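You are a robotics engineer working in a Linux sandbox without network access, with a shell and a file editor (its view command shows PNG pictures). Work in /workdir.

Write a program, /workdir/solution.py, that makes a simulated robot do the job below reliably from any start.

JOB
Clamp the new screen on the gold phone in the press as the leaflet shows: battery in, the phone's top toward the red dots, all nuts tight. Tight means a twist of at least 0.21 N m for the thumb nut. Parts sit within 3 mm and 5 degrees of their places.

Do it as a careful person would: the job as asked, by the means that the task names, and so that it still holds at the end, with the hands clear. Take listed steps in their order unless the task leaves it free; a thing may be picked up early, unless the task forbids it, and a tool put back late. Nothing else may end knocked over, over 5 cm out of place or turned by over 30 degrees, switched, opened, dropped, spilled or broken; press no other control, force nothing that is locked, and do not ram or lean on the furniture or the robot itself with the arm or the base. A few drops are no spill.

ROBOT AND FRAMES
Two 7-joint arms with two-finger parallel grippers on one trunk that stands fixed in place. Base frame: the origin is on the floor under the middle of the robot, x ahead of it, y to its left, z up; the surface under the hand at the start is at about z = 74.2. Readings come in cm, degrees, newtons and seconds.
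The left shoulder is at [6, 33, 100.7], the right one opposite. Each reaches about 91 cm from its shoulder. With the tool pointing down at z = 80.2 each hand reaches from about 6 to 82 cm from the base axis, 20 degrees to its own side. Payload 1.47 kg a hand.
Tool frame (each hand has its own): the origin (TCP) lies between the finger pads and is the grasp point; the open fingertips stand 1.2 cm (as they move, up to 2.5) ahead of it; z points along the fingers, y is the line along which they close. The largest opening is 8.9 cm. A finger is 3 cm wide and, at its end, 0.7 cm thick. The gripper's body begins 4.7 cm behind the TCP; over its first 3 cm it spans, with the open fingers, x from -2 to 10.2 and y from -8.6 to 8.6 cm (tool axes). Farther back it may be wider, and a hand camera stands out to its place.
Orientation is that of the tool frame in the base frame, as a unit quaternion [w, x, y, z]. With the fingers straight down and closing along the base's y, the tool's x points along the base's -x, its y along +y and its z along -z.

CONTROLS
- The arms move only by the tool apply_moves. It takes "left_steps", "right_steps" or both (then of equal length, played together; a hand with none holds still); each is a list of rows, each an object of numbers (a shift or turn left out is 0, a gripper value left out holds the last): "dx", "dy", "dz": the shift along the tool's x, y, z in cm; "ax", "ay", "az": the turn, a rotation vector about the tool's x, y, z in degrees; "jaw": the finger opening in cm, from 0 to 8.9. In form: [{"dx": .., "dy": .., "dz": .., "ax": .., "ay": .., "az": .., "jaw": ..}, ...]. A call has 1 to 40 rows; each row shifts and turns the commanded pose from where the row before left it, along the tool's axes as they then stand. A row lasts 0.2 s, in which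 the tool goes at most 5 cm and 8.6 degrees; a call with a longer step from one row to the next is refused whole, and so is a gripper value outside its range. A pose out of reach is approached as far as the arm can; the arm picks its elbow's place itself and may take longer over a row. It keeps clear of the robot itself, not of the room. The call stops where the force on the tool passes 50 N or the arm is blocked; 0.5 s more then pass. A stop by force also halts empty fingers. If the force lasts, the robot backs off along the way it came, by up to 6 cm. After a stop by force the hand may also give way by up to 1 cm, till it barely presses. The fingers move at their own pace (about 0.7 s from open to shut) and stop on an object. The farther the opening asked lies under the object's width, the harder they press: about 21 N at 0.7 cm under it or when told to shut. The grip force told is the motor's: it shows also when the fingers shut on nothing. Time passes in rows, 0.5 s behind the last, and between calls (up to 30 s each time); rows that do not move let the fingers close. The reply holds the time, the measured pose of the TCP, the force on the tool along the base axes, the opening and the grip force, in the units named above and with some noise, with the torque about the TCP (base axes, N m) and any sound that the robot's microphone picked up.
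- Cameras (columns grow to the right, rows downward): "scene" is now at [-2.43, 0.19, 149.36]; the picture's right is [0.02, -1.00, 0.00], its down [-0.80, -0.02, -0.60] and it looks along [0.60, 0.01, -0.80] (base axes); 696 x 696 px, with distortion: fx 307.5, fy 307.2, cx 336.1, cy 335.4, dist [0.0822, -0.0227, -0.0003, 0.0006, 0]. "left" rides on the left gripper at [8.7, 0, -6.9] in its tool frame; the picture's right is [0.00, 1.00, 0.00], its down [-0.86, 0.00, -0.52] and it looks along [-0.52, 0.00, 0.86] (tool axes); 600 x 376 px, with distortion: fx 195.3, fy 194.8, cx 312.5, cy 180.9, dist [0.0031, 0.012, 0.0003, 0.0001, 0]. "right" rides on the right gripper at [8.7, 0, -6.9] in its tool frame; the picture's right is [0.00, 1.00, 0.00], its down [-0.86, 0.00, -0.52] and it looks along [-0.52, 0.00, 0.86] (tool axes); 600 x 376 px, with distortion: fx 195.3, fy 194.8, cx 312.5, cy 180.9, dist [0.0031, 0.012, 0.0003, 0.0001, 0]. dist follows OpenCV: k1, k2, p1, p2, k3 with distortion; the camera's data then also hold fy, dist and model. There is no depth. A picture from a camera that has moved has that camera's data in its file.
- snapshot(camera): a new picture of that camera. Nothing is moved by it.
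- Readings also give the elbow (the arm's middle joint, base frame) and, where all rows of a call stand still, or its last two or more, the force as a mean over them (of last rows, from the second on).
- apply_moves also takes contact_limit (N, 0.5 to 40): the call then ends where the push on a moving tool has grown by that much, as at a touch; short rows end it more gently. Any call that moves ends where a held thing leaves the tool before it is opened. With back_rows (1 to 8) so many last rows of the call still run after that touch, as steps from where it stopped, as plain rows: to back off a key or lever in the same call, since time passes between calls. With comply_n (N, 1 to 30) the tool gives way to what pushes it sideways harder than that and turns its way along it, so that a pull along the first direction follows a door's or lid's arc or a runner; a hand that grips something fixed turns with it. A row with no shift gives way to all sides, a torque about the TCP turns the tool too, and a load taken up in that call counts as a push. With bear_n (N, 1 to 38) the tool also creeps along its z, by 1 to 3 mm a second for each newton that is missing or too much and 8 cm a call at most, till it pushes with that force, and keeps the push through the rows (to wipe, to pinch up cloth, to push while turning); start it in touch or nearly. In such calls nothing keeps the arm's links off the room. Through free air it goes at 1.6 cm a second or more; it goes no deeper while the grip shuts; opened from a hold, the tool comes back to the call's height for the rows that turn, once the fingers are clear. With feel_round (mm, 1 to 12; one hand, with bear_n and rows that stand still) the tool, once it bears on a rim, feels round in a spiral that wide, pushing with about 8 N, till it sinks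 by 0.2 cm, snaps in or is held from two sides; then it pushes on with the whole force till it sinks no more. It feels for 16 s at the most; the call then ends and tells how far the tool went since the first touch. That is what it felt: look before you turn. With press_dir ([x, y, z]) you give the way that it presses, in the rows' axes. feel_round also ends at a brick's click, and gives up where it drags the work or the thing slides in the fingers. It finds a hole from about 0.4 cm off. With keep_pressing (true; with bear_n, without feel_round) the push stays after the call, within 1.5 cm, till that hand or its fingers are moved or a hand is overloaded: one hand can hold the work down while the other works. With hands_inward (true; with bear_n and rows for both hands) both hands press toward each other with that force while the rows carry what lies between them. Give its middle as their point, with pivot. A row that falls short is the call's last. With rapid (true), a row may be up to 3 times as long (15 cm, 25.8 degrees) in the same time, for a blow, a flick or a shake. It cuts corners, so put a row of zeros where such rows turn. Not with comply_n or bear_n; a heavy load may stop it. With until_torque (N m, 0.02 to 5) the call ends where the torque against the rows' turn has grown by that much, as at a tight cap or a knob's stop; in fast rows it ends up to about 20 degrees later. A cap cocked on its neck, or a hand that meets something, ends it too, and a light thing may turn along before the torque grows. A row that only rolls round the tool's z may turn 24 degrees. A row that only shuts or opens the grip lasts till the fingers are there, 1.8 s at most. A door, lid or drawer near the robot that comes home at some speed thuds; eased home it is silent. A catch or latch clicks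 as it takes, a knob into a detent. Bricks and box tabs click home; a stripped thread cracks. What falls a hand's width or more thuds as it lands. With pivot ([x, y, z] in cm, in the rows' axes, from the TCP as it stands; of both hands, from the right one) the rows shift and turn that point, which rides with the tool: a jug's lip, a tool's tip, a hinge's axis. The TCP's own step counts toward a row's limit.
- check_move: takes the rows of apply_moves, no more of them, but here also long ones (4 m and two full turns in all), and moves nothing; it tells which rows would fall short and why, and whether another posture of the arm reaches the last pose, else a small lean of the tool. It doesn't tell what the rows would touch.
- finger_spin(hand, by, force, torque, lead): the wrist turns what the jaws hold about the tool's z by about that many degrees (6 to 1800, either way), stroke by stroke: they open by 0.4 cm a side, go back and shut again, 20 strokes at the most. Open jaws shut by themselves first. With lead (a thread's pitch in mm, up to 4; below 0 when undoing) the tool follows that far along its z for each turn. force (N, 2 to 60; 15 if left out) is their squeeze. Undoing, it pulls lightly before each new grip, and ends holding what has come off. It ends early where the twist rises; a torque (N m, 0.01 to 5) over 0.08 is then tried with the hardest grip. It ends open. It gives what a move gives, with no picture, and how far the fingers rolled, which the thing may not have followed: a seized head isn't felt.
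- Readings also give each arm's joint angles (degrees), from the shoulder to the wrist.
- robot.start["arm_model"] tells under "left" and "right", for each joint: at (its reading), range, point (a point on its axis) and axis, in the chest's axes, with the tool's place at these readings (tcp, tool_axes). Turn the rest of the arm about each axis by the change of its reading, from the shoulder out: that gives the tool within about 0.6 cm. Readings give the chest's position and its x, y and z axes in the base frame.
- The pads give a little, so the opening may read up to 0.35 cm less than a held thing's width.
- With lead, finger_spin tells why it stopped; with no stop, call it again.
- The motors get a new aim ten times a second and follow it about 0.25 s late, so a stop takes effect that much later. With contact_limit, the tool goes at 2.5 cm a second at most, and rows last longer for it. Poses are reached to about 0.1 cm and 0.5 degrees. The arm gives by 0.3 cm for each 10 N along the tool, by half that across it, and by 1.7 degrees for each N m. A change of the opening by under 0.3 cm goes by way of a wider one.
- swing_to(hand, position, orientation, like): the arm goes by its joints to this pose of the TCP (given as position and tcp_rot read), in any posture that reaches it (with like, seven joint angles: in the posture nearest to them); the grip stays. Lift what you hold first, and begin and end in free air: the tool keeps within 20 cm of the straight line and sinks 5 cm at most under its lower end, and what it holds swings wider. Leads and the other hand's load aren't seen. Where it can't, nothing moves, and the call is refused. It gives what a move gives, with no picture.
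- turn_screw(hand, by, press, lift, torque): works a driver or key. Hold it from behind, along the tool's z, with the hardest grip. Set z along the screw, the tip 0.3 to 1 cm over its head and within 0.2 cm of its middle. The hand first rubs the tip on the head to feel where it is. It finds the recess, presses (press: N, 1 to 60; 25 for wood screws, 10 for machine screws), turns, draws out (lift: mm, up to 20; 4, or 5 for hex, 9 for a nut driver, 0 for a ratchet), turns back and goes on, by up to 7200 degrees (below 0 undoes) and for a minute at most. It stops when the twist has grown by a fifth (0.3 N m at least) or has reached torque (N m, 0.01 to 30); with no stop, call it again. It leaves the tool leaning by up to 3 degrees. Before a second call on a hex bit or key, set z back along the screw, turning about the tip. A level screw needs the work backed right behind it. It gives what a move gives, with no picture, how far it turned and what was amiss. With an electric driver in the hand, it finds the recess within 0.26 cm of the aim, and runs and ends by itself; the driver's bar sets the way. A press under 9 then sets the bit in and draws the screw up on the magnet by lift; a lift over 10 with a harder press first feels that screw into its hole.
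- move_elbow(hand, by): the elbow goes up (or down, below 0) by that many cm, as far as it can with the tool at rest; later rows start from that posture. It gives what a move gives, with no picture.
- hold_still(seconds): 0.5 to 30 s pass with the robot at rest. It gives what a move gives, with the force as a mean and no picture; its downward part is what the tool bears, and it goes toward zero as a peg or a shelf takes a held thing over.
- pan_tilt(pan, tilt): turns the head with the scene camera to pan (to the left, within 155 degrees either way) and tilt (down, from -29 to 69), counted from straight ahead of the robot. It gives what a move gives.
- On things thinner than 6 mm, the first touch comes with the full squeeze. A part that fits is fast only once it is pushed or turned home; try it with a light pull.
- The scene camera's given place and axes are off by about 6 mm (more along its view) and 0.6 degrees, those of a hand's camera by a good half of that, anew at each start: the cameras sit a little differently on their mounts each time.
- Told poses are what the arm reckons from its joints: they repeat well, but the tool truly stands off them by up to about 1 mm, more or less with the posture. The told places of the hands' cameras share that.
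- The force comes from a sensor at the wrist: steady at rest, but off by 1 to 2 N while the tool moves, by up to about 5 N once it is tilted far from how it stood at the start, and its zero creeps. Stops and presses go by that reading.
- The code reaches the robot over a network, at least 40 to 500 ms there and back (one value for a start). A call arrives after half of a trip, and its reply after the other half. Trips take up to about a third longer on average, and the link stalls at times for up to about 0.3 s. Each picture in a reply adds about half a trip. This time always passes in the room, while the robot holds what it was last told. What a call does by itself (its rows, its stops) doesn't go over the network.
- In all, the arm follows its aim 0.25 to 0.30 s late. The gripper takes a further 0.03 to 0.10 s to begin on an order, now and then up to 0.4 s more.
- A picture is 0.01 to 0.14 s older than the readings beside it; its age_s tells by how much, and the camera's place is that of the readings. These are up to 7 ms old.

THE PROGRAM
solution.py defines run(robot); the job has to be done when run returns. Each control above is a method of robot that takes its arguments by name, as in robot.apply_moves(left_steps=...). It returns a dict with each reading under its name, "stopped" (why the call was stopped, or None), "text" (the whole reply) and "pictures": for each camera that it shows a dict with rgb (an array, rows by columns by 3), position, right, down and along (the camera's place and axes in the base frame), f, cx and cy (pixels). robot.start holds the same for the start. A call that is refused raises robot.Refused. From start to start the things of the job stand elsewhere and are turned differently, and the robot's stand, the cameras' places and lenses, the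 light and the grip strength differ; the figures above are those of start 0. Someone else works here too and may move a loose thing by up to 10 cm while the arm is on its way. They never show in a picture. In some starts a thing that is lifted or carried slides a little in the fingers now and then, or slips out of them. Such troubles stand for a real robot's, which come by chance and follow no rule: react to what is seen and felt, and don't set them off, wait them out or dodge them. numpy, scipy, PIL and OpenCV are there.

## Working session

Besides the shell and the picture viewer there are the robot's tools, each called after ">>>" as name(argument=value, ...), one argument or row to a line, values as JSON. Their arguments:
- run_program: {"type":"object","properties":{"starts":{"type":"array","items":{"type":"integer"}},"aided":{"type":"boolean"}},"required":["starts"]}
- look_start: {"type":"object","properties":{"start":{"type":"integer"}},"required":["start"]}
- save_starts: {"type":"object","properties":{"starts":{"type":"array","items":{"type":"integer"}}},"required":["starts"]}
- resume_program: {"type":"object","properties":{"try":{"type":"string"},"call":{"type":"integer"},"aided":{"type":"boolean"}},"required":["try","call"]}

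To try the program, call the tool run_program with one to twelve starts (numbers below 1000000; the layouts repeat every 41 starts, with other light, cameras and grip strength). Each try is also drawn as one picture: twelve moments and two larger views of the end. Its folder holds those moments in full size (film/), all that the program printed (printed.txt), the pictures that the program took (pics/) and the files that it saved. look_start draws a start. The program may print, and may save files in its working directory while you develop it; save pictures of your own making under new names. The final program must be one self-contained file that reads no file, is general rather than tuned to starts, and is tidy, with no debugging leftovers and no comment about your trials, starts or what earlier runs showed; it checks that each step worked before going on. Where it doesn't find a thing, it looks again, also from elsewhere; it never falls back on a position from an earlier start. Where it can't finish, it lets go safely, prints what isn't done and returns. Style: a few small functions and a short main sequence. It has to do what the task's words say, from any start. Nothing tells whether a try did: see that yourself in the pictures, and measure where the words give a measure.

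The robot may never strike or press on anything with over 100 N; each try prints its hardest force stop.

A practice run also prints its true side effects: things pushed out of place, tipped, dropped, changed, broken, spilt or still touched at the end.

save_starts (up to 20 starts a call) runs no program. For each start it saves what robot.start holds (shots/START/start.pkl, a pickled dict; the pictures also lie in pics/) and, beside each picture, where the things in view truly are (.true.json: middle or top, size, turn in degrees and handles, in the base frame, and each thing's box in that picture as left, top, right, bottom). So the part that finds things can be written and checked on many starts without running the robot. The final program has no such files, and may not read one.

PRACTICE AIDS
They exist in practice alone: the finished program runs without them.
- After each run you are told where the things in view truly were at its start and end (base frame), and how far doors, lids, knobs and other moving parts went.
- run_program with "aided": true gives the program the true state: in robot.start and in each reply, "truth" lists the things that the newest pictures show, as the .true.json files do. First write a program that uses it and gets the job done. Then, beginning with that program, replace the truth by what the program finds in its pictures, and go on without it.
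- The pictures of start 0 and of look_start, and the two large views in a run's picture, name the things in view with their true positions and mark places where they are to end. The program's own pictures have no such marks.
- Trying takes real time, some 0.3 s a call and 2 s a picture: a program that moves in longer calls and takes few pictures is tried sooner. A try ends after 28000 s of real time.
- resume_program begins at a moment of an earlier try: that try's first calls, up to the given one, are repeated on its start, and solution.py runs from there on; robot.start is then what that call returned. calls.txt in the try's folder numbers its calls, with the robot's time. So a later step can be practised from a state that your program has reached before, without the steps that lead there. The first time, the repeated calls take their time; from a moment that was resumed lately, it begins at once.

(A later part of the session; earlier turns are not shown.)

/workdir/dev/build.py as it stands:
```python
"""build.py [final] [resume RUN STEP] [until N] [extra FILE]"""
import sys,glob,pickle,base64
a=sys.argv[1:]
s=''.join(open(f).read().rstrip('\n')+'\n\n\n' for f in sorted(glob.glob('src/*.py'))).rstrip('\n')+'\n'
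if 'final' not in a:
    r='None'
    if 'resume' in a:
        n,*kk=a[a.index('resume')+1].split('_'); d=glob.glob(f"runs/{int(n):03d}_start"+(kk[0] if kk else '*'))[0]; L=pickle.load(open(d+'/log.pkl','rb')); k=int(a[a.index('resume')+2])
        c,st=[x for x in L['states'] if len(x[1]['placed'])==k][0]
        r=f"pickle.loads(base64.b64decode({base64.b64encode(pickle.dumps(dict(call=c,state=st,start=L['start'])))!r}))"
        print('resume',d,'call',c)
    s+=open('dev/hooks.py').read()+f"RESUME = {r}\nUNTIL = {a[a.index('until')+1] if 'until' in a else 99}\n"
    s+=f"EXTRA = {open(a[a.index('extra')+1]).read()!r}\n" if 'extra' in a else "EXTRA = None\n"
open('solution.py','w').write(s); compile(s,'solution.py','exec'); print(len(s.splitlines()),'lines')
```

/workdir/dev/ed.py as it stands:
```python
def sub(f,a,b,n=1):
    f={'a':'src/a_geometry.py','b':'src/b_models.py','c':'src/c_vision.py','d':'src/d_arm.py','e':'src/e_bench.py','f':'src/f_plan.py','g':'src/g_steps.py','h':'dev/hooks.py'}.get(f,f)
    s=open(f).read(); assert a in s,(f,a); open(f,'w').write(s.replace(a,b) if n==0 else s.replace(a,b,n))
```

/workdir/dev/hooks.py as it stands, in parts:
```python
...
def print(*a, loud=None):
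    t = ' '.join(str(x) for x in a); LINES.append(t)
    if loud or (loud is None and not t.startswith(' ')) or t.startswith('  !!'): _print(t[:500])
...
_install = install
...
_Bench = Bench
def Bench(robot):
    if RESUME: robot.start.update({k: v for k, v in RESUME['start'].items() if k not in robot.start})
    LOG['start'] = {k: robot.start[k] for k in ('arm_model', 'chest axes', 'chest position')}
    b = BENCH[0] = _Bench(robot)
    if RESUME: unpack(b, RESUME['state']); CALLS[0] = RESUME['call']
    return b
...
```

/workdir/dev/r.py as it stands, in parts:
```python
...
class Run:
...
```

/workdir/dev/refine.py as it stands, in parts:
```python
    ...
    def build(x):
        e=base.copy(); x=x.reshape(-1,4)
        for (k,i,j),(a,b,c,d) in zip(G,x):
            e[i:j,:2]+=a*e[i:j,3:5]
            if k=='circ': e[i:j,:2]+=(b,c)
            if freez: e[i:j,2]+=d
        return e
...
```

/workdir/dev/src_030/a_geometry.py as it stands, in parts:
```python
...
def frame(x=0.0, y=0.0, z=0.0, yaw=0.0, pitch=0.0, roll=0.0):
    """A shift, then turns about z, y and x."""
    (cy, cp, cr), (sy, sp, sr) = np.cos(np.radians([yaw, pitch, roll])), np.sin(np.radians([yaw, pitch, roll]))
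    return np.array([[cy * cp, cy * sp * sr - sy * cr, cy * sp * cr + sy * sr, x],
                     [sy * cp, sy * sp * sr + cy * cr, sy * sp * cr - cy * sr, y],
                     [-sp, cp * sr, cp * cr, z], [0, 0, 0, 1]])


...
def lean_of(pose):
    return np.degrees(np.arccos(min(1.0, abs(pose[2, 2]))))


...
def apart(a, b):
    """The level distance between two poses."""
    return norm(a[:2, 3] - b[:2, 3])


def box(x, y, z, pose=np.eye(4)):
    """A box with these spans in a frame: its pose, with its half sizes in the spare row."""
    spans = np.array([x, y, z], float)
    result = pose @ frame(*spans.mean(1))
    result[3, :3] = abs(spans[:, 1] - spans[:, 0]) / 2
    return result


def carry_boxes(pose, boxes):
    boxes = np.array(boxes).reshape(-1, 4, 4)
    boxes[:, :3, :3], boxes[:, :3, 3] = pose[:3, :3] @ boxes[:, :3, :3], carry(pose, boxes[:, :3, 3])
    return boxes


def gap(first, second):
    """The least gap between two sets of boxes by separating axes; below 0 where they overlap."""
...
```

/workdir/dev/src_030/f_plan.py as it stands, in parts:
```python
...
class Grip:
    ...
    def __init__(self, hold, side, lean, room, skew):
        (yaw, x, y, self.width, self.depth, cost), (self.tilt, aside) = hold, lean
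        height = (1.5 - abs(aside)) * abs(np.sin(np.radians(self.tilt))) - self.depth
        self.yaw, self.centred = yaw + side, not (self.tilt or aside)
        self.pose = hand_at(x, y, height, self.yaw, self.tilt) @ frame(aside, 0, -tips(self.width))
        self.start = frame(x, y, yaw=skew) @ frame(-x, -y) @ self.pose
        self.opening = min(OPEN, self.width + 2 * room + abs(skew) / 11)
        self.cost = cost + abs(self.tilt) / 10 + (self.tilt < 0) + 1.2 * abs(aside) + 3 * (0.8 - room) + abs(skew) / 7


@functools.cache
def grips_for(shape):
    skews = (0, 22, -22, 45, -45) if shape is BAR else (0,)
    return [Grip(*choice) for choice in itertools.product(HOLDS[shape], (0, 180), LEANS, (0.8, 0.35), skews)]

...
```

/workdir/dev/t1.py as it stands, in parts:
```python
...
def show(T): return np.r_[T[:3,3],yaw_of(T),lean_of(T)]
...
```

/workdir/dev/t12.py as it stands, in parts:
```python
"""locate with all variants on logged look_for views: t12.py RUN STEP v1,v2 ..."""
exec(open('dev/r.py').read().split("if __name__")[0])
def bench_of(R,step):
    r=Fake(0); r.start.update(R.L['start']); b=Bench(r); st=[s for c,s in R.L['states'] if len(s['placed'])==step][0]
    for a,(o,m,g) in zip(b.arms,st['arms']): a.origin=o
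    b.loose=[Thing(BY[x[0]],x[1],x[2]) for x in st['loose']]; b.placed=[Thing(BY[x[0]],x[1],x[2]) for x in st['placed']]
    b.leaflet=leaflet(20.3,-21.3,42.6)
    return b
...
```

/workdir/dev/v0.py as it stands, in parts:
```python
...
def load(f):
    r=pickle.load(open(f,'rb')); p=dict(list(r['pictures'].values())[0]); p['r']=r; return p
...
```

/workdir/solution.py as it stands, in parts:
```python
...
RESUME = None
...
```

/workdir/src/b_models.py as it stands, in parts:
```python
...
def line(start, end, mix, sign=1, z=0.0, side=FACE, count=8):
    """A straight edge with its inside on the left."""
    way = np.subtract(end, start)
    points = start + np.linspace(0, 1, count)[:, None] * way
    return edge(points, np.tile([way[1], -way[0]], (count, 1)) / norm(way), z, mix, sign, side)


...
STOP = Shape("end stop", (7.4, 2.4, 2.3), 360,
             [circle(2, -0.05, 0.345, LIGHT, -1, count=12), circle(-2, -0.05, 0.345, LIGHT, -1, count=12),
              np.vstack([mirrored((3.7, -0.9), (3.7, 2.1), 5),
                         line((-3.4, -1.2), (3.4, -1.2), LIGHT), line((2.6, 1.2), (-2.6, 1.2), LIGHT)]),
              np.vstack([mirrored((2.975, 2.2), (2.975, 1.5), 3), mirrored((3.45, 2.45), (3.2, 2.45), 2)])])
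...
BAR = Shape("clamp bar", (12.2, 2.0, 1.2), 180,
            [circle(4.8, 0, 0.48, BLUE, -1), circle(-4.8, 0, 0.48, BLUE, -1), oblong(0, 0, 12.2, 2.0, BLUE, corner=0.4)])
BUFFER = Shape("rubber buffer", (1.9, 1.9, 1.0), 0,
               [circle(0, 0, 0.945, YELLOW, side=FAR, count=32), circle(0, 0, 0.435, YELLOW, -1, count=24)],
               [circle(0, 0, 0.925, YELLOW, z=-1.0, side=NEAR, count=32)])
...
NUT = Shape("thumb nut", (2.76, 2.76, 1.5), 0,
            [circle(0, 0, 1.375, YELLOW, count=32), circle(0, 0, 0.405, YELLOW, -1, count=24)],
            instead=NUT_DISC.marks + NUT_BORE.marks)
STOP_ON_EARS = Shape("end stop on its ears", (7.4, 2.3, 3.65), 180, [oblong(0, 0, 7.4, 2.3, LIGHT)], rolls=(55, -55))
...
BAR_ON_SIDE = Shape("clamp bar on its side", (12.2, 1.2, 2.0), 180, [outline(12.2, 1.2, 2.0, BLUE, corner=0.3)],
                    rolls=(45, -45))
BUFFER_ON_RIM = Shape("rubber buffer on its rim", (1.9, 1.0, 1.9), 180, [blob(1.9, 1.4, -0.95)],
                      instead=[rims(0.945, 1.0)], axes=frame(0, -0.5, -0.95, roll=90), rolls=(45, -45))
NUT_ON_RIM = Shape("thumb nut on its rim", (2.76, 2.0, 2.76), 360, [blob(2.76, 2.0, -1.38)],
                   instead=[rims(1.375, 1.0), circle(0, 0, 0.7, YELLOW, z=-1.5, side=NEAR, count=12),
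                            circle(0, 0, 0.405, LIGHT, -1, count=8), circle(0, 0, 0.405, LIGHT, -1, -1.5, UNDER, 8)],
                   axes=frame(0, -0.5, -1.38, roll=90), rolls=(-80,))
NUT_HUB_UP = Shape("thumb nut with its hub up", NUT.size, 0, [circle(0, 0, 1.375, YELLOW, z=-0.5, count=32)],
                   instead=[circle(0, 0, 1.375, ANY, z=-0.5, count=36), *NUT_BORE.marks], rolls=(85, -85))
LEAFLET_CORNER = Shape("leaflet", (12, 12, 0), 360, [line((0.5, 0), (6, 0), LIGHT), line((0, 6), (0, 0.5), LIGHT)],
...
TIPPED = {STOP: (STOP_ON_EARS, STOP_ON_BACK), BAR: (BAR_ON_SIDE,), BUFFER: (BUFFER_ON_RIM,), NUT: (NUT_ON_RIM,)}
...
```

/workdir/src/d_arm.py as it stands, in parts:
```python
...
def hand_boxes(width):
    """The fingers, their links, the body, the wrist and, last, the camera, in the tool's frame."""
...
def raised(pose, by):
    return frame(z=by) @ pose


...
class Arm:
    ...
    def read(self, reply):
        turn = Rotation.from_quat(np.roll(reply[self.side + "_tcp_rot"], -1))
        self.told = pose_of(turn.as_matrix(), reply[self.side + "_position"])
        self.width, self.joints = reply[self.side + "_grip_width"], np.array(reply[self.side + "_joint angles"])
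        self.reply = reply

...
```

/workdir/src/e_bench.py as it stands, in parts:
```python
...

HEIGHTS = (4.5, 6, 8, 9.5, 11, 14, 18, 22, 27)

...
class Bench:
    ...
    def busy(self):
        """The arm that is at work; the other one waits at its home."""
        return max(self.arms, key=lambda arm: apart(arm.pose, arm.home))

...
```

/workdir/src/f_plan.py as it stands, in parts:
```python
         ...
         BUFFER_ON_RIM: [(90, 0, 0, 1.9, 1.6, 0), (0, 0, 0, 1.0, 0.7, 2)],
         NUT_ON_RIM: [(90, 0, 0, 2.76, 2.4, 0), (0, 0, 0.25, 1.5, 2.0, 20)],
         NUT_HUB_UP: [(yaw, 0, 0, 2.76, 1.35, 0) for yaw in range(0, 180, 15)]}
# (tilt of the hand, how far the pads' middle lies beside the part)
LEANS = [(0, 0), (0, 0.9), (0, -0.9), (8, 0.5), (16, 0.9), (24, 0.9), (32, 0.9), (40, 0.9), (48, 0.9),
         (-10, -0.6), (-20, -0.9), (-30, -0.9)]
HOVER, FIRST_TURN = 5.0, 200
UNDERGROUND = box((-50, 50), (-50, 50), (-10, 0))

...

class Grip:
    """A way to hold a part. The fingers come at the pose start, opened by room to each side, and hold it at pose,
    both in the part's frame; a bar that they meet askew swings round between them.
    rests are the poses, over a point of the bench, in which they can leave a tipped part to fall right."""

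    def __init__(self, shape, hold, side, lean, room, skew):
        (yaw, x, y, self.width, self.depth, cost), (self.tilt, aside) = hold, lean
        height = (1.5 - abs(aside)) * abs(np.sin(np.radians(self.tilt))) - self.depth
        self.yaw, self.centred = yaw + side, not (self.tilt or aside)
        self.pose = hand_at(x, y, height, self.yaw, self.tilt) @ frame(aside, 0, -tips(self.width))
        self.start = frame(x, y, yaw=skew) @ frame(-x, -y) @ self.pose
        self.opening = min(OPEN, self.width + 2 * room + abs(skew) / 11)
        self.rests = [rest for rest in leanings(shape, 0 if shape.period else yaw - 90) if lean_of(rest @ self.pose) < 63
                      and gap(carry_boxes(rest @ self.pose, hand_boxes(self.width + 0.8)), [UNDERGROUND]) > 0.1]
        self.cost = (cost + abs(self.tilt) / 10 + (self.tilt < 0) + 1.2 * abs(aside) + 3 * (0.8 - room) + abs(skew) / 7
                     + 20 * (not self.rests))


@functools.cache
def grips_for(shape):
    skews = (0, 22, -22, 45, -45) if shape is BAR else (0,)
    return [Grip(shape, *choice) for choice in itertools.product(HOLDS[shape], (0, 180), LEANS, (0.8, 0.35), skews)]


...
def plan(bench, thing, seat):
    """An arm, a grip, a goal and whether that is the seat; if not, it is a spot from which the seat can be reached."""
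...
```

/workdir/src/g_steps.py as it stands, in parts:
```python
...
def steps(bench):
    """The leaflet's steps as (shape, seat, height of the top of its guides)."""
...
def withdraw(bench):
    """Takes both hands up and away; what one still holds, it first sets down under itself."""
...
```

```bash
cd /workdir && python - <<'E'
exec(open('dev/ed.py').read())
sub('e','HEIGHTS = (4.5, 6, 8, 9.5, 11, 14,','HEIGHTS = (4.5, 6, 8, 9, 10, 11.5, 14,')
E
python dev/build.py; cat > dev/t13.py <<'E'
exec(open('dev/r.py').read().split("if __name__")[0])
src=open('dev/t12.py').read(); exec(src[src.index('def bench_of'):src.rindex('if __name__')])
for sh in (*TIPPED[STOP],BAR_ON_SIDE,BUFFER_ON_RIM,NUT_ON_RIM,NUT_HUB_UP):
    print(sh.name,[(g.yaw,g.tilt,round(g.cost,1),[round(lean_of(r@g.pose)) for r in g.rests]) for g in sorted(grips_for(sh),key=lambda g:g.cost) if g.rests and g.opening>g.width+1.2 and g.yaw in (0,90,180,270) and abs((g.pose[0,3]))<1.4][:9])
for r,step,kind,shape,pose in (('26_18',0,STOP,STOP_ON_EARS,frame(-15.65,3.36,2.24,-56.3)),('30_46',9,BAR,BAR_ON_SIDE,frame(1.6,-31.3,0.6,31)),('30_54',9,BAR,BAR_ON_SIDE,frame(24,-32.2,0.6,3)),
    ('30_42',14,NUT,NUT_ON_RIM,frame(-9.5,20.1,2.05,-120)),('30_49',16,NUT,NUT_HUB_UP,frame(0,-14.55,.3,0)),('30_49',12,BUFFER,BUFFER_ON_RIM,frame(0,-14.55,.7,0))):
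    R=Run(r); b=bench_of(R,step); seat=frame(7.45,0,2.3,90)
    th=min((t for t in b.loose if t.kind is kind),key=lambda t:apart(t.pose,pose)); th.shape=shape
    for p in [pose]+[frame(x,y,shape.height-1.3,yaw) for x,y,yaw in ((-14,-20,0),(14,-10,90),(14,10,30),(-2,-12,0),(-2,-12,90))]:
        th.pose=p; t0=time.time()
        try:
            arm,grip,goal,direct=plan(b,th,seat); T=goal@grip.pose
            print(shape.name[-10:],show(p)[:4],arm.side,grip.yaw,grip.tilt,'goal',show(goal).round(1),'tool',show(T).round(),round(time.time()-t0))
        except Trouble as e: print(r,show(p),e,round(time.time()-t0))
E
python dev/t13.py
```

```text
1512 lines
end stop on its ears [(90, 0, 0.0, [55]), (270, 0, 0.0, [55]), (90, 0, 1.1, [55]), (90, 0, 1.1, [55]), (270, 0, 1.1, [55]), (270, 0, 1.1, [55]), (90, 16, 2.7, [39]), (270, 16, 2.7, [39]), (90, -10, 2.7, [45])]
end stop on its back [(90, 0, 0.0, [55]), (270, 0, 0.0, [55]), (90, 0, 1.1, [55]), (90, 0, 1.1, [55]), (270, 0, 1.1, [55]), (270, 0, 1.1, [55]), (90, 16, 2.7, [39]), (270, 16, 2.7, [39]), (90, -10, 2.7, [45])]
clamp bar on its side [(0, 0, 0.0, [45, 45]), (180, 0, 0.0, [45, 45]), (0, 0, 1.1, [45, 45]), (0, 0, 1.1, [45, 45]), (180, 0, 1.1, [45, 45]), (180, 0, 1.1, [45, 45]), (0, 8, 1.4, [46, 46]), (180, 8, 1.4, [46, 46]), (0, 0, 2.1, [45, 45])]
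rubber buffer on its rim [(90, 0, 1.1, [45]), (270, 0, 1.1, [45]), (90, 16, 2.7, [61]), (270, 16, 2.7, [61]), (90, 32, 4.3, [13]), (270, 32, 4.3, [13]), (90, 40, 5.1, [5]), (90, -30, 5.1, [15]), (270, 40, 5.1, [5])]
thumb nut on its rim []
thumb nut with its hub up []
n its ears [-15.65   3.36   2.24 -56.3 ] left 90 0 goal [ -2.  -19.    1.7 -88.6  55. ] tool [ -2. -19.   2.   1.  55.] 0
n its ears [-14.   -20.     2.35   0.  ] right 90 0 goal [  -2.   -19.     1.7 -115.    55. ] tool [ -2. -19.   2. -25.  55.] 0
n its ears [ 14.   -10.     2.35  90.  ] right 270 0 goal [ -2.  -19.    1.7  65.   55. ] tool [ -2. -19.   2. -25.  55.] 0
n its ears [14.   10.    2.35 30.  ] left 270 0 goal [ -2.  -19.    1.7  91.4  55. ] tool [ -1. -19.   2.   1.  55.] 0
n its ears [ -2.   -12.     2.35   0.  ] right 90 0 goal [  -2.   -19.     1.7 -115.    55. ] tool [ -2. -19.   2. -25.  55.] 0
n its ears [ -2.   -12.     2.35  90.  ] right 270 0 goal [ -2.  -19.    1.7  65.   55. ] tool [ -1. -19.   2. -25.  55.] 0
n its side [  1.6 -31.3   0.6  31. ] right 0 0 goal [-22.  -11.    0.5  31.3  45. ] tool [-21. -12.   2.  31.  45.] 0
n its side [-14.  -20.    0.7   0. ] right 0 0 goal [-22.  -11.    0.5  31.3  45. ] tool [-21. -12.   2.  31.  45.] 0
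n its side [ 14.  -10.    0.7  90. ] right 0 32 goal [-22.  -11.    0.5  31.3  45. ] tool [-22. -13.   2.   7.  53.] 1
n its side [14.  10.   0.7 30. ] left 0 16 goal [-22.  -11.    0.5 -52.2  45. ] tool [-23. -12.   2. -64.  47.] 0
n its side [ -2.  -12.    0.7   0. ] right 0 0 goal [-22.  -11.    0.5  31.3  45. ] tool [-21. -12.   2.  31.  45.] 0
n its side [ -2.  -12.    0.7  90. ] right 0 0 goal [-22.  -11.    0.5  31.3  45. ] tool [-21. -12.   2.  31.  45.] 0
n its side [ 24.  -32.2   0.6   3. ] right 0 8 goal [ -6.  -19.    0.5  16.3  45. ] tool [ -8. -18.   2.  22.  46.] 0
n its side [-14.  -20.    0.7   0. ] right 0 0 goal [ -6.  -19.    0.5  16.3  45. ] tool [ -6. -20.   2.  16.  45.] 0
n its side [ 14.  -10.    0.7  90. ] right 0 0 goal [ -6.  -19.    0.5  16.3  45. ] tool [ -7. -21.   2.  16.  45.] 0
n its side [14.  10.   0.7 30. ] left 0 0 goal [ -6.  -19.    0.5  -3.8  45. ] tool [ -6. -18.   2.  -4.  45.] 0
n its side [ -2.  -12.    0.7   0. ] right 0 0 goal [ -6.  -19.    0.5  16.3  45. ] tool [ -6. -20.   2.  16.  45.] 0
n its side [ -2.  -12.    0.7  90. ] right 0 0 goal [ -6.  -19.    0.5  16.3  45. ] tool [ -6. -20.   2.  16.  45.] 0
on its rim [  -9.5    20.1     2.05 -120.  ] left 90 0 goal [ -10.   -15.     1.5 -139.3    0. ] tool [-10. -15.   2. -49.   0.] 0
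on its rim [-14.   -20.     1.46   0.  ] right 90 0 goal [-10.  -15.    1.5 -67.4   0. ] tool [-10. -15.   2.  23.   0.] 0
on its rim [ 14.   -10.     1.46  90.  ] right 0 0 goal [-10.  -15.    1.5  22.6   0. ] tool [-11. -15.   2.  23.   0.] 0
on its rim [14.   10.    1.46 30.  ] left 270 0 goal [-10.  -15.    1.5  40.7   0. ] tool [-10. -15.   2. -49.   0.] 0
on its rim [ -2.   -12.     1.46   0.  ] right 90 0 goal [-10.  -15.    1.5 -67.4   0. ] tool [-10. -15.   2.  23.   0.] 0
on its rim [ -2.   -12.     1.46  90.  ] right 270 0 goal [-10.  -15.    1.5 112.6   0. ] tool [-10. -15.   2.  23.   0.] 0
its hub up [  0.   -14.55   0.3    0.  ] right 15 0 goal [-10.  -15.    0.2  10.1   0. ] tool [-10. -15.   1.  25.   0.] 0
its hub up [-14.  -20.    0.2   0. ] right 15 0 goal [-10.  -15.    0.2  10.1   0. ] tool [-10. -15.   1.  25.   0.] 0
its hub up [ 14.  -10.    0.2  90. ] left 195 40 goal [-10.  -15.    0.2 167.1   0. ] tool [-11. -15.   2.   2.  40.] 2
its hub up [14.  10.   0.2 30. ] left 330 8 goal [-10.  -15.    0.2 -12.9   0. ] tool [-10. -15.   2. -43.   8.] 1
its hub up [ -2.  -12.    0.2   0. ] right 345 0 goal [-10.  -15.    0.2  40.1   0. ] tool [-10. -15.   1.  25.   0.] 0
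its hub up [ -2.  -12.    0.2  90. ] right 255 0 goal [-10.  -15.    0.2 130.1   0. ] tool [-10. -15.   1.  25.   0.] 0
on its rim [  0.   -14.55   0.7    0.  ] right 90 0 goal [-10.  -15.    0.4 -19.9  45. ] tool [-10. -15.   2.  70.  45.] 0
on its rim [-14.  -20.    0.6   0. ] right 90 0 goal [-10.  -15.    0.4 -19.9  45. ] tool [-10. -15.   2.  70.  45.] 0
on its rim [ 14.  -10.    0.6  90. ] right 0 40 goal [-10.  -15.    0.6  70.1   0. ] tool [-10. -16.   3.  70.  40.] 1
on its rim [14.  10.   0.6 30. ] left 270 16 goal [-10.  -15.    0.4  92.1  45. ] tool [-11. -15.   1.   2.  61.] 0
on its rim [ -2.  -12.    0.6   0. ] right 90 0 goal [-10.  -15.    0.4 -19.9  45. ] tool [-10. -15.   2.  70.  45.] 0
on its rim [ -2.  -12.    0.6  90. ] right 270 0 goal [-10.  -15.    0.4 160.1  45. ] tool [-10. -15.   2.  70.  45.] 0
```

```bash
cd /workdir && cat > /tmp/e8.py <<'E'
exec(open('dev/ed.py').read())
s=open('src/f_plan.py').read()
a,b=s.index('UNDERGROUND = '),s.index('class Grip:')
s=s[:a]+'''

def leanings(shape, yaw, tool, opening):
    """How far a tipped thing has to drop, and its pose over a point of the bench, when the hand at this pose on it
    has rolled it onto an edge about a level axis at this yaw."""
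    _, width, height = shape.size
    for roll, angle in zip(shape.rolls, np.radians(shape.rolls)):
        pose = frame(z=height * np.cos(angle) + width / 2 * abs(np.sin(angle)), yaw=yaw, roll=roll) @ frame(yaw=-yaw)
        drop = max(0, 0.1 - gap(carry_boxes(pose @ tool, hand_boxes(opening)), [box((-50, 50), (-50, 50), (-50, 0))]))
        if drop < 1.4 and lean_of(pose @ tool) < 63:
            yield drop, raised(pose, drop)


'''+s[b:]
a,b=s.index('        self.rests = [rest'),s.index('@functools.cache')
s=s[:a]+'''        self.cost = cost + abs(self.tilt) / 10 + (self.tilt < 0) + 1.2 * abs(aside) + 3 * (0.8 - room) + abs(skew) / 7
        rests = sorted(leanings(shape, 0 if shape.period else yaw - 90, self.pose, self.opening), key=lambda r: r[0])
        self.rests = [pose for _, pose in rests]
        self.cost += 4 * rests[0][0] if rests else 20


'''+s[b:]
open('src/f_plan.py','w').write(s)
sub('f','NUT_ON_RIM: [(90, 0, 0, 2.76, 2.4, 0)','NUT_ON_RIM: [(90, 0, 0, 2.76, 2.5, 0)')
sub('b','rolls=(85, -85)','rolls=(84, -84)')
E
python /tmp/e8.py; python dev/build.py; python dev/t13.py | grep -v "n its ears \[\|n its side \[ *-\?1*[24]\. " | cut -c1-330
```

```text
1515 lines
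end stop on its back [(90, 0, 0.0, [55]), (270, 0, 0.0, [55]), (90, 0, 1.1, [55]), (90, 0, 1.1, [55]), (270, 0, 1.1, [55]), (270, 0, 1.1, [55]), (90, 16, 2.7, [39]), (270, 16, 2.7, [39]), (90, -10, 2.7, [45])]
clamp bar on its side [(0, 0, np.float64(0.6), [45, 45]), (180, 0, np.float64(0.6), [45, 45]), (0, 0, np.float64(1.7), [45, 45]), (0, 0, np.float64(1.7), [45, 45]), (180, 0, np.float64(1.7), [45, 45]), (180, 0, np.float64(1.7), [45, 45]), (0, 8, np.float64(2.0), [46, 46]), (180, 8, np.float64(2.0), [46, 46]), (0, 0, np.float64(2
rubber buffer on its rim [(90, 0, 1.1, [45]), (270, 0, 1.1, [45]), (90, 8, np.float64(2.2), [53, 37]), (270, 8, np.float64(2.2), [53, 37]), (90, 0, np.float64(2.2), [45, 45]), (270, 0, np.float64(2.2), [45, 45]), (90, 16, 2.7, [61, 29]), (270, 16, 2.7, [61, 29]), (0, 0, np.float64(3.2), [45, 45])]
thumb nut on its rim [(90, 48, np.float64(6.5), [32]), (90, 40, np.float64(6.9), [40]), (270, -30, np.float64(8.2), [50]), (270, -20, np.float64(8.3), [60])]
thumb nut with its hub up [(0, 48, 5.9, [36]), (180, 48, 5.9, [36]), (90, 48, 5.9, [36]), (270, 48, 5.9, [36]), (0, -30, np.float64(7.3), [54]), (90, -30, np.float64(7.3), [54]), (180, -30, np.float64(7.3), [54]), (270, -30, np.float64(7.3), [54]), (0, 40, np.float64(8.4), [44])]
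n its side [  1.6 -31.3   0.6  31. ] right 0 0 goal [-22.  -11.    0.7  31.3  45. ] tool [-21. -12.   2.  31.  45.] 0
n its side [ 24.  -32.2   0.6   3. ] right 0 8 goal [ -6.  -19.    0.7  16.3  45. ] tool [ -8. -18.   2.  22.  46.] 0
on its rim [  -9.5    20.1     2.05 -120.  ] left 90 0 goal [ -10.   -15.     1.5 -139.3    0. ] tool [-10. -15.   1. -49.   0.] 0
on its rim [-14.   -20.     1.46   0.  ] right 90 40 goal [ -10.   -15.     0.6 -112.4   80. ] tool [-10. -15.   2. -22.  40.] 0
on its rim [ 14.   -10.     1.46  90.  ] right 0 0 goal [-10.  -15.    1.5  22.6   0. ] tool [-11. -15.   2.  23.   0.] 0
on its rim [14.   10.    1.46 30.  ] left 270 0 goal [-10.  -15.    1.5  40.7   0. ] tool [-10. -15.   1. -49.   0.] 0
on its rim [ -2.   -12.     1.46   0.  ] right 90 48 goal [-10.  -15.    0.3 -67.4  80. ] tool [-10. -15.   2.  23.  32.] 0
on its rim [ -2.   -12.     1.46  90.  ] right 270 -30 goal [-10.  -15.    0.9 157.6  80. ] tool [-10. -15.   1.  68.  50.] 0
its hub up [  0.   -14.55   0.3    0.  ] right 345 48 goal [-10.  -15.    0.2  48.8  84. ] tool [ -9. -15.   2. -20.  36.] 0
its hub up [-14.  -20.    0.2   0. ] right 345 48 goal [-10.  -15.    0.2  48.8  84. ] tool [ -9. -15.   2. -20.  36.] 0
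its hub up [ 14.  -10.    0.2  90. ] right 0 48 goal [-10.  -15.    0.2 -19.9  84. ] tool [ -9. -15.   2. -20.  36.] 1
its hub up [14.  10.   0.2 30. ] left 285 48 goal [-10.  -15.    0.2 -44.5  84. ] tool [ -11.  -16.    2. -133.   36.] 0
its hub up [ -2.  -12.    0.2   0. ] right 0 48 goal [-10.  -15.    0.2 -19.9  84. ] tool [ -9. -15.   2. -20.  36.] 0
its hub up [ -2.  -12.    0.2  90. ] right 270 48 goal [-10.  -15.    0.2  70.1  84. ] tool [ -9. -15.   2. -20.  36.] 0
on its rim [  0.   -14.55   0.7    0.  ] right 90 0 goal [-10.  -15.    0.4 -19.9  45. ] tool [-10. -15.   2.  70.  45.] 0
on its rim [-14.  -20.    0.6   0. ] right 90 0 goal [-10.  -15.    0.4 -19.9  45. ] tool [-10. -15.   2.  70.  45.] 0
on its rim [ 14.  -10.    0.6  90. ] right 0 40 goal [-10.  -15.    0.7  25.1  45. ] tool [-10. -17.   2.  -6.  57.] 1
on its rim [14.  10.   0.6 30. ] left 270 8 goal [-10.  -15.    0.6  92.1  45. ] tool [-11. -15.   1.   2.  53.] 0
on its rim [ -2.  -12.    0.6   0. ] right 90 0 goal [-10.  -15.    0.4 -19.9  45. ] tool [-10. -15.   2.  70.  45.] 0
on its rim [ -2.  -12.    0.6  90. ] right 270 0 goal [-10.  -15.    0.4 160.1  45. ] tool [-10. -15.   2.  70.  45.] 0
```

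```bash
cd /workdir && python - <<'E'
exec(open('dev/ed.py').read())
sub('f','(32, 0.9), (40, 0.9), (48, 0.9),','(32, 1.0), (40, 1.1), (48, 1.2),')
E
python dev/build.py; (python dev/t7.py 026_start16 030_start46 026_start19 026_start5 > /tmp/a.txt 2>&1 &) ; python dev/t13.py | grep "hub up\|nut on" | cut -c1-330; sleep 15; sed 's/([0-9/,H]*)//g' /tmp/a.txt; python dev/r.py 30_49 calls 548 553 | cut -c1-170
cat > dev/x4.py <<'E'
shape,seat,guides=list(steps(bench))[len(bench.placed)] if len(bench.placed)>3 else None
th=min((t for t in bench.loose if t.kind is shape),key=lambda t:apart(t.pose,seat)); th.merit=0; th.pose=bench.busy.pose
_install(bench, shape, seat, guides)
withdraw(bench)
E
```

```text
1515 lines
thumb nut on its rim [(90, 48, np.float64(7.6), [32]), (90, 40, np.float64(7.7), [40]), (270, -30, np.float64(8.2), [50]), (270, -20, np.float64(8.3), [60])]
thumb nut with its hub up [(0, 48, np.float64(6.9), [36]), (90, 48, np.float64(6.9), [36]), (180, 48, np.float64(6.9), [36]), (270, 48, np.float64(6.9), [36]), (0, -30, np.float64(7.3), [54]), (90, -30, np.float64(7.3), [54]), (180, -30, np.float64(7.3), [54]), (270, -30, np.float64(7.3), [54]), (0, 40, np.float64(9.2), [44])]
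its hub up [  0.   -14.55   0.3    0.  ] right 345 48 goal [-10.  -15.    0.4  48.8  84. ] tool [ -9. -15.   2. -20.  36.] 0
its hub up [-14.  -20.    0.2   0. ] right 345 48 goal [-10.  -15.    0.4  48.8  84. ] tool [ -9. -15.   2. -20.  36.] 0
its hub up [ 14.  -10.    0.2  90. ] right 0 48 goal [-10.  -15.    0.4 -19.9  84. ] tool [ -9. -15.   2. -20.  36.] 1
its hub up [14.  10.   0.2 30. ] left 285 48 goal [-10.  -15.    0.4 -44.5  84. ] tool [ -11.  -16.    2. -133.   36.] 0
its hub up [ -2.  -12.    0.2   0. ] right 60 48 goal [ -10.   -15.     0.4 -106.4   84. ] tool [ -9. -15.   2. -20.  36.] 0
its hub up [ -2.  -12.    0.2  90. ] right 330 48 goal [-10.  -15.    0.4  59.8  84. ] tool [ -9. -15.   2. -20.  36.] 0
026_start16 [62.93  4.48] 8 sto:l0 sto:r0 pad:l0 pho:l0 bat:l0 scr:l0 pad:l0 pla:l0 bar:l0 bar:r0 buf:l0o buf:r0 buf:r0 buf:r8 nut:r8>l0 nut:r0 nut:r0 nut:r32>r0
030_start46 [63.03 -0.42] 12 sto:l8 sto:r0 pad:l0 pho:l0 bat:l0 scr:l0 pad:l0 pla:l0 bar:r0 bar:r0 buf:l0 buf:r16 buf:r24>r0 buf:r0 nut:r8>l0 nut:r0 nut:r0 nut:r48>*r0
026_start19 [57.95  4.42] 4 sto:r0 sto:r0 pad:l0 pho:l0 bat:l0 scr:l0 pad:l0 pla:l0 bar:r0 bar:r0 buf:r0 buf:r0 buf:r32>r0 buf:r0 nut:l8>r0 nut:r0 nut:r0 nut:r0
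#548 t1205 r align/move/follow [  7.11 -14.06   3.23  14.87   0.23] w4.37 g0.1 F[0.1, -0.3, -0.7] T[0.03, 0.03, -0.01]
#549 t1207 r take/lower [  7.13 -14.04   1.66  14.87   0.23] w4.37 g0.1 F[0.1, -0.2, -0.5] T[0.01, 0.04, 0.01]
#550 t1209 r take/jaw [  7.13 -14.04   1.67  14.87   0.23] w2.81 g27.2 F[0.1, -0.3, -0.3] T[0.03, 0.04, 0.0]
#551 t1211 r take/move/follow [  7.14 -14.04   3.65  14.87   0.23] w2.81 g27.3 F[0.1, -0.4, -1.2] T[0.05, 0.03, 0.0]
#552 t1213 r insert/travel/follow [  6.18 -11.04  11.06  49.49   0.11] w1.95 g0.1 F[0.4, -0.5, -0.6] T[0.06, 0.06, 0.0] STOP row 10 (right hand): the held thing left the 
#553 t1215 r look_for/look_over/jaw [  6.12 -10.95  11.05  49.64   0.11] w8.89 g0.0 F[0.2, -0.3, -0.5] T[0.03, 0.04, 0.0]
```

```bash
cd /workdir && python - <<'E'
exec(open('dev/ed.py').read())
sub('dev/build.py','''    s+=open('dev/hooks.py').read()''','''    many=[]
    for x in a:
        if x.count(':')==2:
            run,k,call=x.split(':'); n,kk=run.split('_'); L=pickle.load(open(f"runs/{int(n):03d}_start{kk}/log.pkl",'rb'))
            st=[s_ for c,s_ in L['states'] if len(s_['placed'])==int(k)][0]; line=[c[1] for c in L['calls'] if c[0]==int(call)][0]; print(line[:200])
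            many.append(dict(call=int(call),state=st,start=L['start'],t=float(line.split()[1][1:])))
    if many: r=f"pickle.loads(base64.b64decode({base64.b64encode(pickle.dumps(many))!r}))"
    s+=open('dev/hooks.py').read()''')
sub('dev/hooks.py','''def Bench(robot):
''','''def Bench(robot):
    global RESUME
    if isinstance(RESUME, list): RESUME = min(RESUME, key=lambda r: abs(r['t'] - robot.start['t']))
''')
E
python dev/build.py until 0 extra dev/x4.py 30_49:16:552 30_46:9:285 30_54:9:296 30_42:14:464 30_59:4:181; for x in "30_46 283 286" "30_54 294 297" "30_42 462 465" "30_59 179 182"; do set -- $x; python dev/r.py $1 calls $2 $3 | cut -c1-190; done
```

```text
#552 t1213 r insert/travel/follow [  6.18 -11.04  11.06  49.49   0.11] w1.95 g0.1 F[0.4, -0.5, -0.6] T[0.06, 0.06, 0.0] STOP row 10 (right hand): the held thing left the tool
#285 t527 r insert/travel/follow [ -4.09 -24.2    5.25  46.06   0.32] w1.19 g0.0 F[0.0, 1.6, 1.0] T[-0.17, -0.01, 0.01] STOP row 10 (right hand): the held thing left the tool
#296 t544 r insert/travel/follow [ 16.3  -29.81  11.11   1.03  16.44] w1.15 g0.0 F[0.3, 0.0, 0.8] T[0.06, 0.03, -0.01] STOP row 9 (right hand): the held thing left the tool
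#464 t727 l swing_totravel/straighten/swing [-2.04 33.   26.13 -0.03  0.23] w1.88 g0.0 F[0.0, -0.2, 0.5] T[0.01, 0.01, -0.02] STOP stopped (left hand): the held thing left the tool
#181 t336 l insert/travel/follow [-0.5  -0.93  9.51 -0.03  0.36] w2.52 g0.0 F[0.4, 0.1, -0.1] T[-0.02, 0.06, 0.01] STOP row 17 (left hand): the held thing left the tool
1517 lines
#283 t523 r take/jaw [  8.63 -30.95   1.47  34.34   0.11] w2.01 g22.3 F[0.2, 0.4, 0.2] T[-0.05, -0.05, -0.01]
#284 t525 r take/move/follow [  8.59 -30.95   3.41  34.34   0.16] w2.01 g21.6 F[0.0, 0.6, -0.4] T[-0.1, -0.01, 0.0]
#285 t527 r insert/travel/follow [ -4.09 -24.2    5.25  46.06   0.32] w1.19 g0.0 F[0.0, 1.6, 1.0] T[-0.17, -0.01, 0.01] STOP row 10 (right hand): the held thing left the tool
#286 t529 r rise_to/move/follow [ -4.02 -24.45   9.98  45.69   0.26] w1.19 g0.2 F[-0.1, 0.1, 0.5] T[-0.01, -0.01, -0.01]
#294 t540 r take/jaw [ 26.14 -30.03   1.55   0.59  15.87] w2.0 g27.5 F[0.1, -0.2, -0.3] T[0.04, 0.0, -0.01]
#295 t542 r take/move/follow [ 26.08 -30.05   3.54   0.58  15.87] w2.0 g28.1 F[0.4, -0.4, -1.2] T[0.08, 0.03, -0.01]
#296 t544 r insert/travel/follow [ 16.3  -29.81  11.11   1.03  16.44] w1.15 g0.0 F[0.3, 0.0, 0.8] T[0.06, 0.03, -0.01] STOP row 9 (right hand): the held thing left the tool
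#297 t546 r look_for/look_over/jaw [ 16.37 -29.96  11.06   0.95  16.32] w8.88 g0.0 F[-0.3, 0.1, -0.5] T[-0.01, -0.09, -0.03]
#462 t722 l take/move/follow [ 14.33  -1.82   3.94 -29.88   7.99] w2.76 g22.1 F[-0.1, -0.3, -0.3] T[0.04, -0.01, -0.01]
#463 t726 l put_down/travel/follow [-2.04 33.   26.09 -0.03  0.26] w1.88 g0.1 F[-0.1, -0.2, 0.2] T[0.02, 0.01, -0.01]
#464 t727 l swing_totravel/straighten/swing [-2.04 33.   26.13 -0.03  0.23] w1.88 g0.0 F[0.0, -0.2, 0.5] T[0.01, 0.01, -0.02] STOP stopped (left hand): the held thing left the tool
#465 t733 l put_down/travel/follow [ -9.91 -15.19   4.04 -49.17   7.8 ] w1.88 g0.0 F[-0.2, -0.2, 0.2] T[0.02, -0.01, -0.01]
#179 t330 l take/jaw [-3.37 35.4   2.62 -6.22  0.26] w3.4 g22.3 F[0.5, 0.0, 0.2] T[0.0, 0.08, 0.0]
#180 t331 l take/move/follow [-3.43 35.39  4.59 -6.22  0.26] w3.4 g22.8 F[0.4, 0.1, 0.1] T[-0.03, 0.07, 0.0]
#181 t336 l insert/travel/follow [-0.5  -0.93  9.51 -0.03  0.36] w2.52 g0.0 F[0.4, 0.1, -0.1] T[-0.02, 0.06, 0.01] STOP row 17 (left hand): the held thing left the tool
#182 t337 l rise_to/move/follow [-0.49 -0.94 10.04 -0.03  0.36] w2.52 g0.0 F[0.4, 0.1, 0.3] T[-0.04, 0.07, 0.01]
```

>>> resume_program(
  try="runs/030_start49",
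  call=552,
)

```text
start 49: the program ran to its end; ended at 2130 s after 321 calls; force stops 0; side effects: none; picture: runs/031_start49/film.png
truly, at the start (base frame, cm): end stop middle [39.4, -0.1, 75.1], turned 43.0 degrees; end stop middle [62.9, -33.3, 75.3], turned -173.0 degrees; silicone pad middle [55.1, 16.5, 75.7], turned -66.0 degrees; silicone pad middle [69.7, 22.9, 75.7], turned -66.0 degrees; open phone middle [51.5, 24.7, 75.8], turned -66.0 degrees; flat battery pack middle [47.8, 33.0, 75.6], turned -66.0 degrees; new screen middle [66.1, 31.2, 75.6], turned -66.0 degrees; press plate middle [62.5, 39.4, 75.9], turned -66.0 degrees; clamp bar middle [40.8, -23.8, 74.6], turned -111.0 degrees; clamp bar middle [78.7, -34.2, 74.8], turned -162.0 degrees; rubber buffer middle [40.6, -7.3, 74.5], turned -180.0 degrees; rubber buffer middle [61.6, -26.5, 74.7], turned 139.0 degrees; rubber buffer middle [48.6, -27.5, 74.5], turned -176.0 degrees; rubber buffer middle [49.9, -13.5, 74.6], turned -56.0 degrees; thumb nut middle [71.1, -3.6, 74.9], turned -22.0 degrees; thumb nut middle [76.7, -4.0, 74.9], turned 37.0 degrees
truly, at the end (base frame, cm): end stop middle [69.9, 4.5, 76.5], turned -90.0 degrees; end stop middle [56.2, 4.5, 76.5], turned 90.0 degrees; silicone pad middle [63.0, 4.5, 75.6], turned -89.0 degrees; silicone pad middle [63.1, 4.5, 77.1], turned -90.0 degrees; open phone middle [63.0, 4.5, 76.2], turned -90.0 degrees; new screen middle [63.1, 4.5, 76.7], turned -90.0 degrees; press plate middle [63.1, 4.5, 77.8], turned -90.0 degrees; clamp bar middle [66.8, 4.4, 78.9], turned 90.0 degrees; clamp bar middle [59.2, 4.6, 78.9], turned -90.0 degrees; rubber buffer middle [59.3, 9.3, 80.0], turned -166.0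 degrees; rubber buffer middle [66.8, 9.3, 80.0], turned -39.0 degrees; thumb nut middle [66.8, 9.3, 81.2], turned -9.0 degrees; thumb nut middle [76.7, -4.0, 74.9], turned 37.0 degrees; thumb nut middle [59.2, -0.3, 81.2], turned -170.0 degrees; thumb nut middle [66.8, -0.3, 81.2], turned 44.0 degrees; green mended phone middle [55.0, -44.0, 82.2], turned -180.0 degrees
 found thumb nut with its hub up [  0.04 -14.52   0.35   2.81   0.  ] 0.79 call 557
  !! look_for: the thumb nut is not to be seen
Trying again: the thumb nut is not to be seen
  !! look_for: the thumb nut is not to be seen
Trying again: the thumb nut is not to be seen
 found thumb nut on its rim [ -10.87  -14.39    1.51 -109.58    0.  ] 0.62 call 802
 found thumb nut [-11.15 -15.7    0.29  -0.27   0.  ] 0.99 call 831
end call 873 real 1319
```

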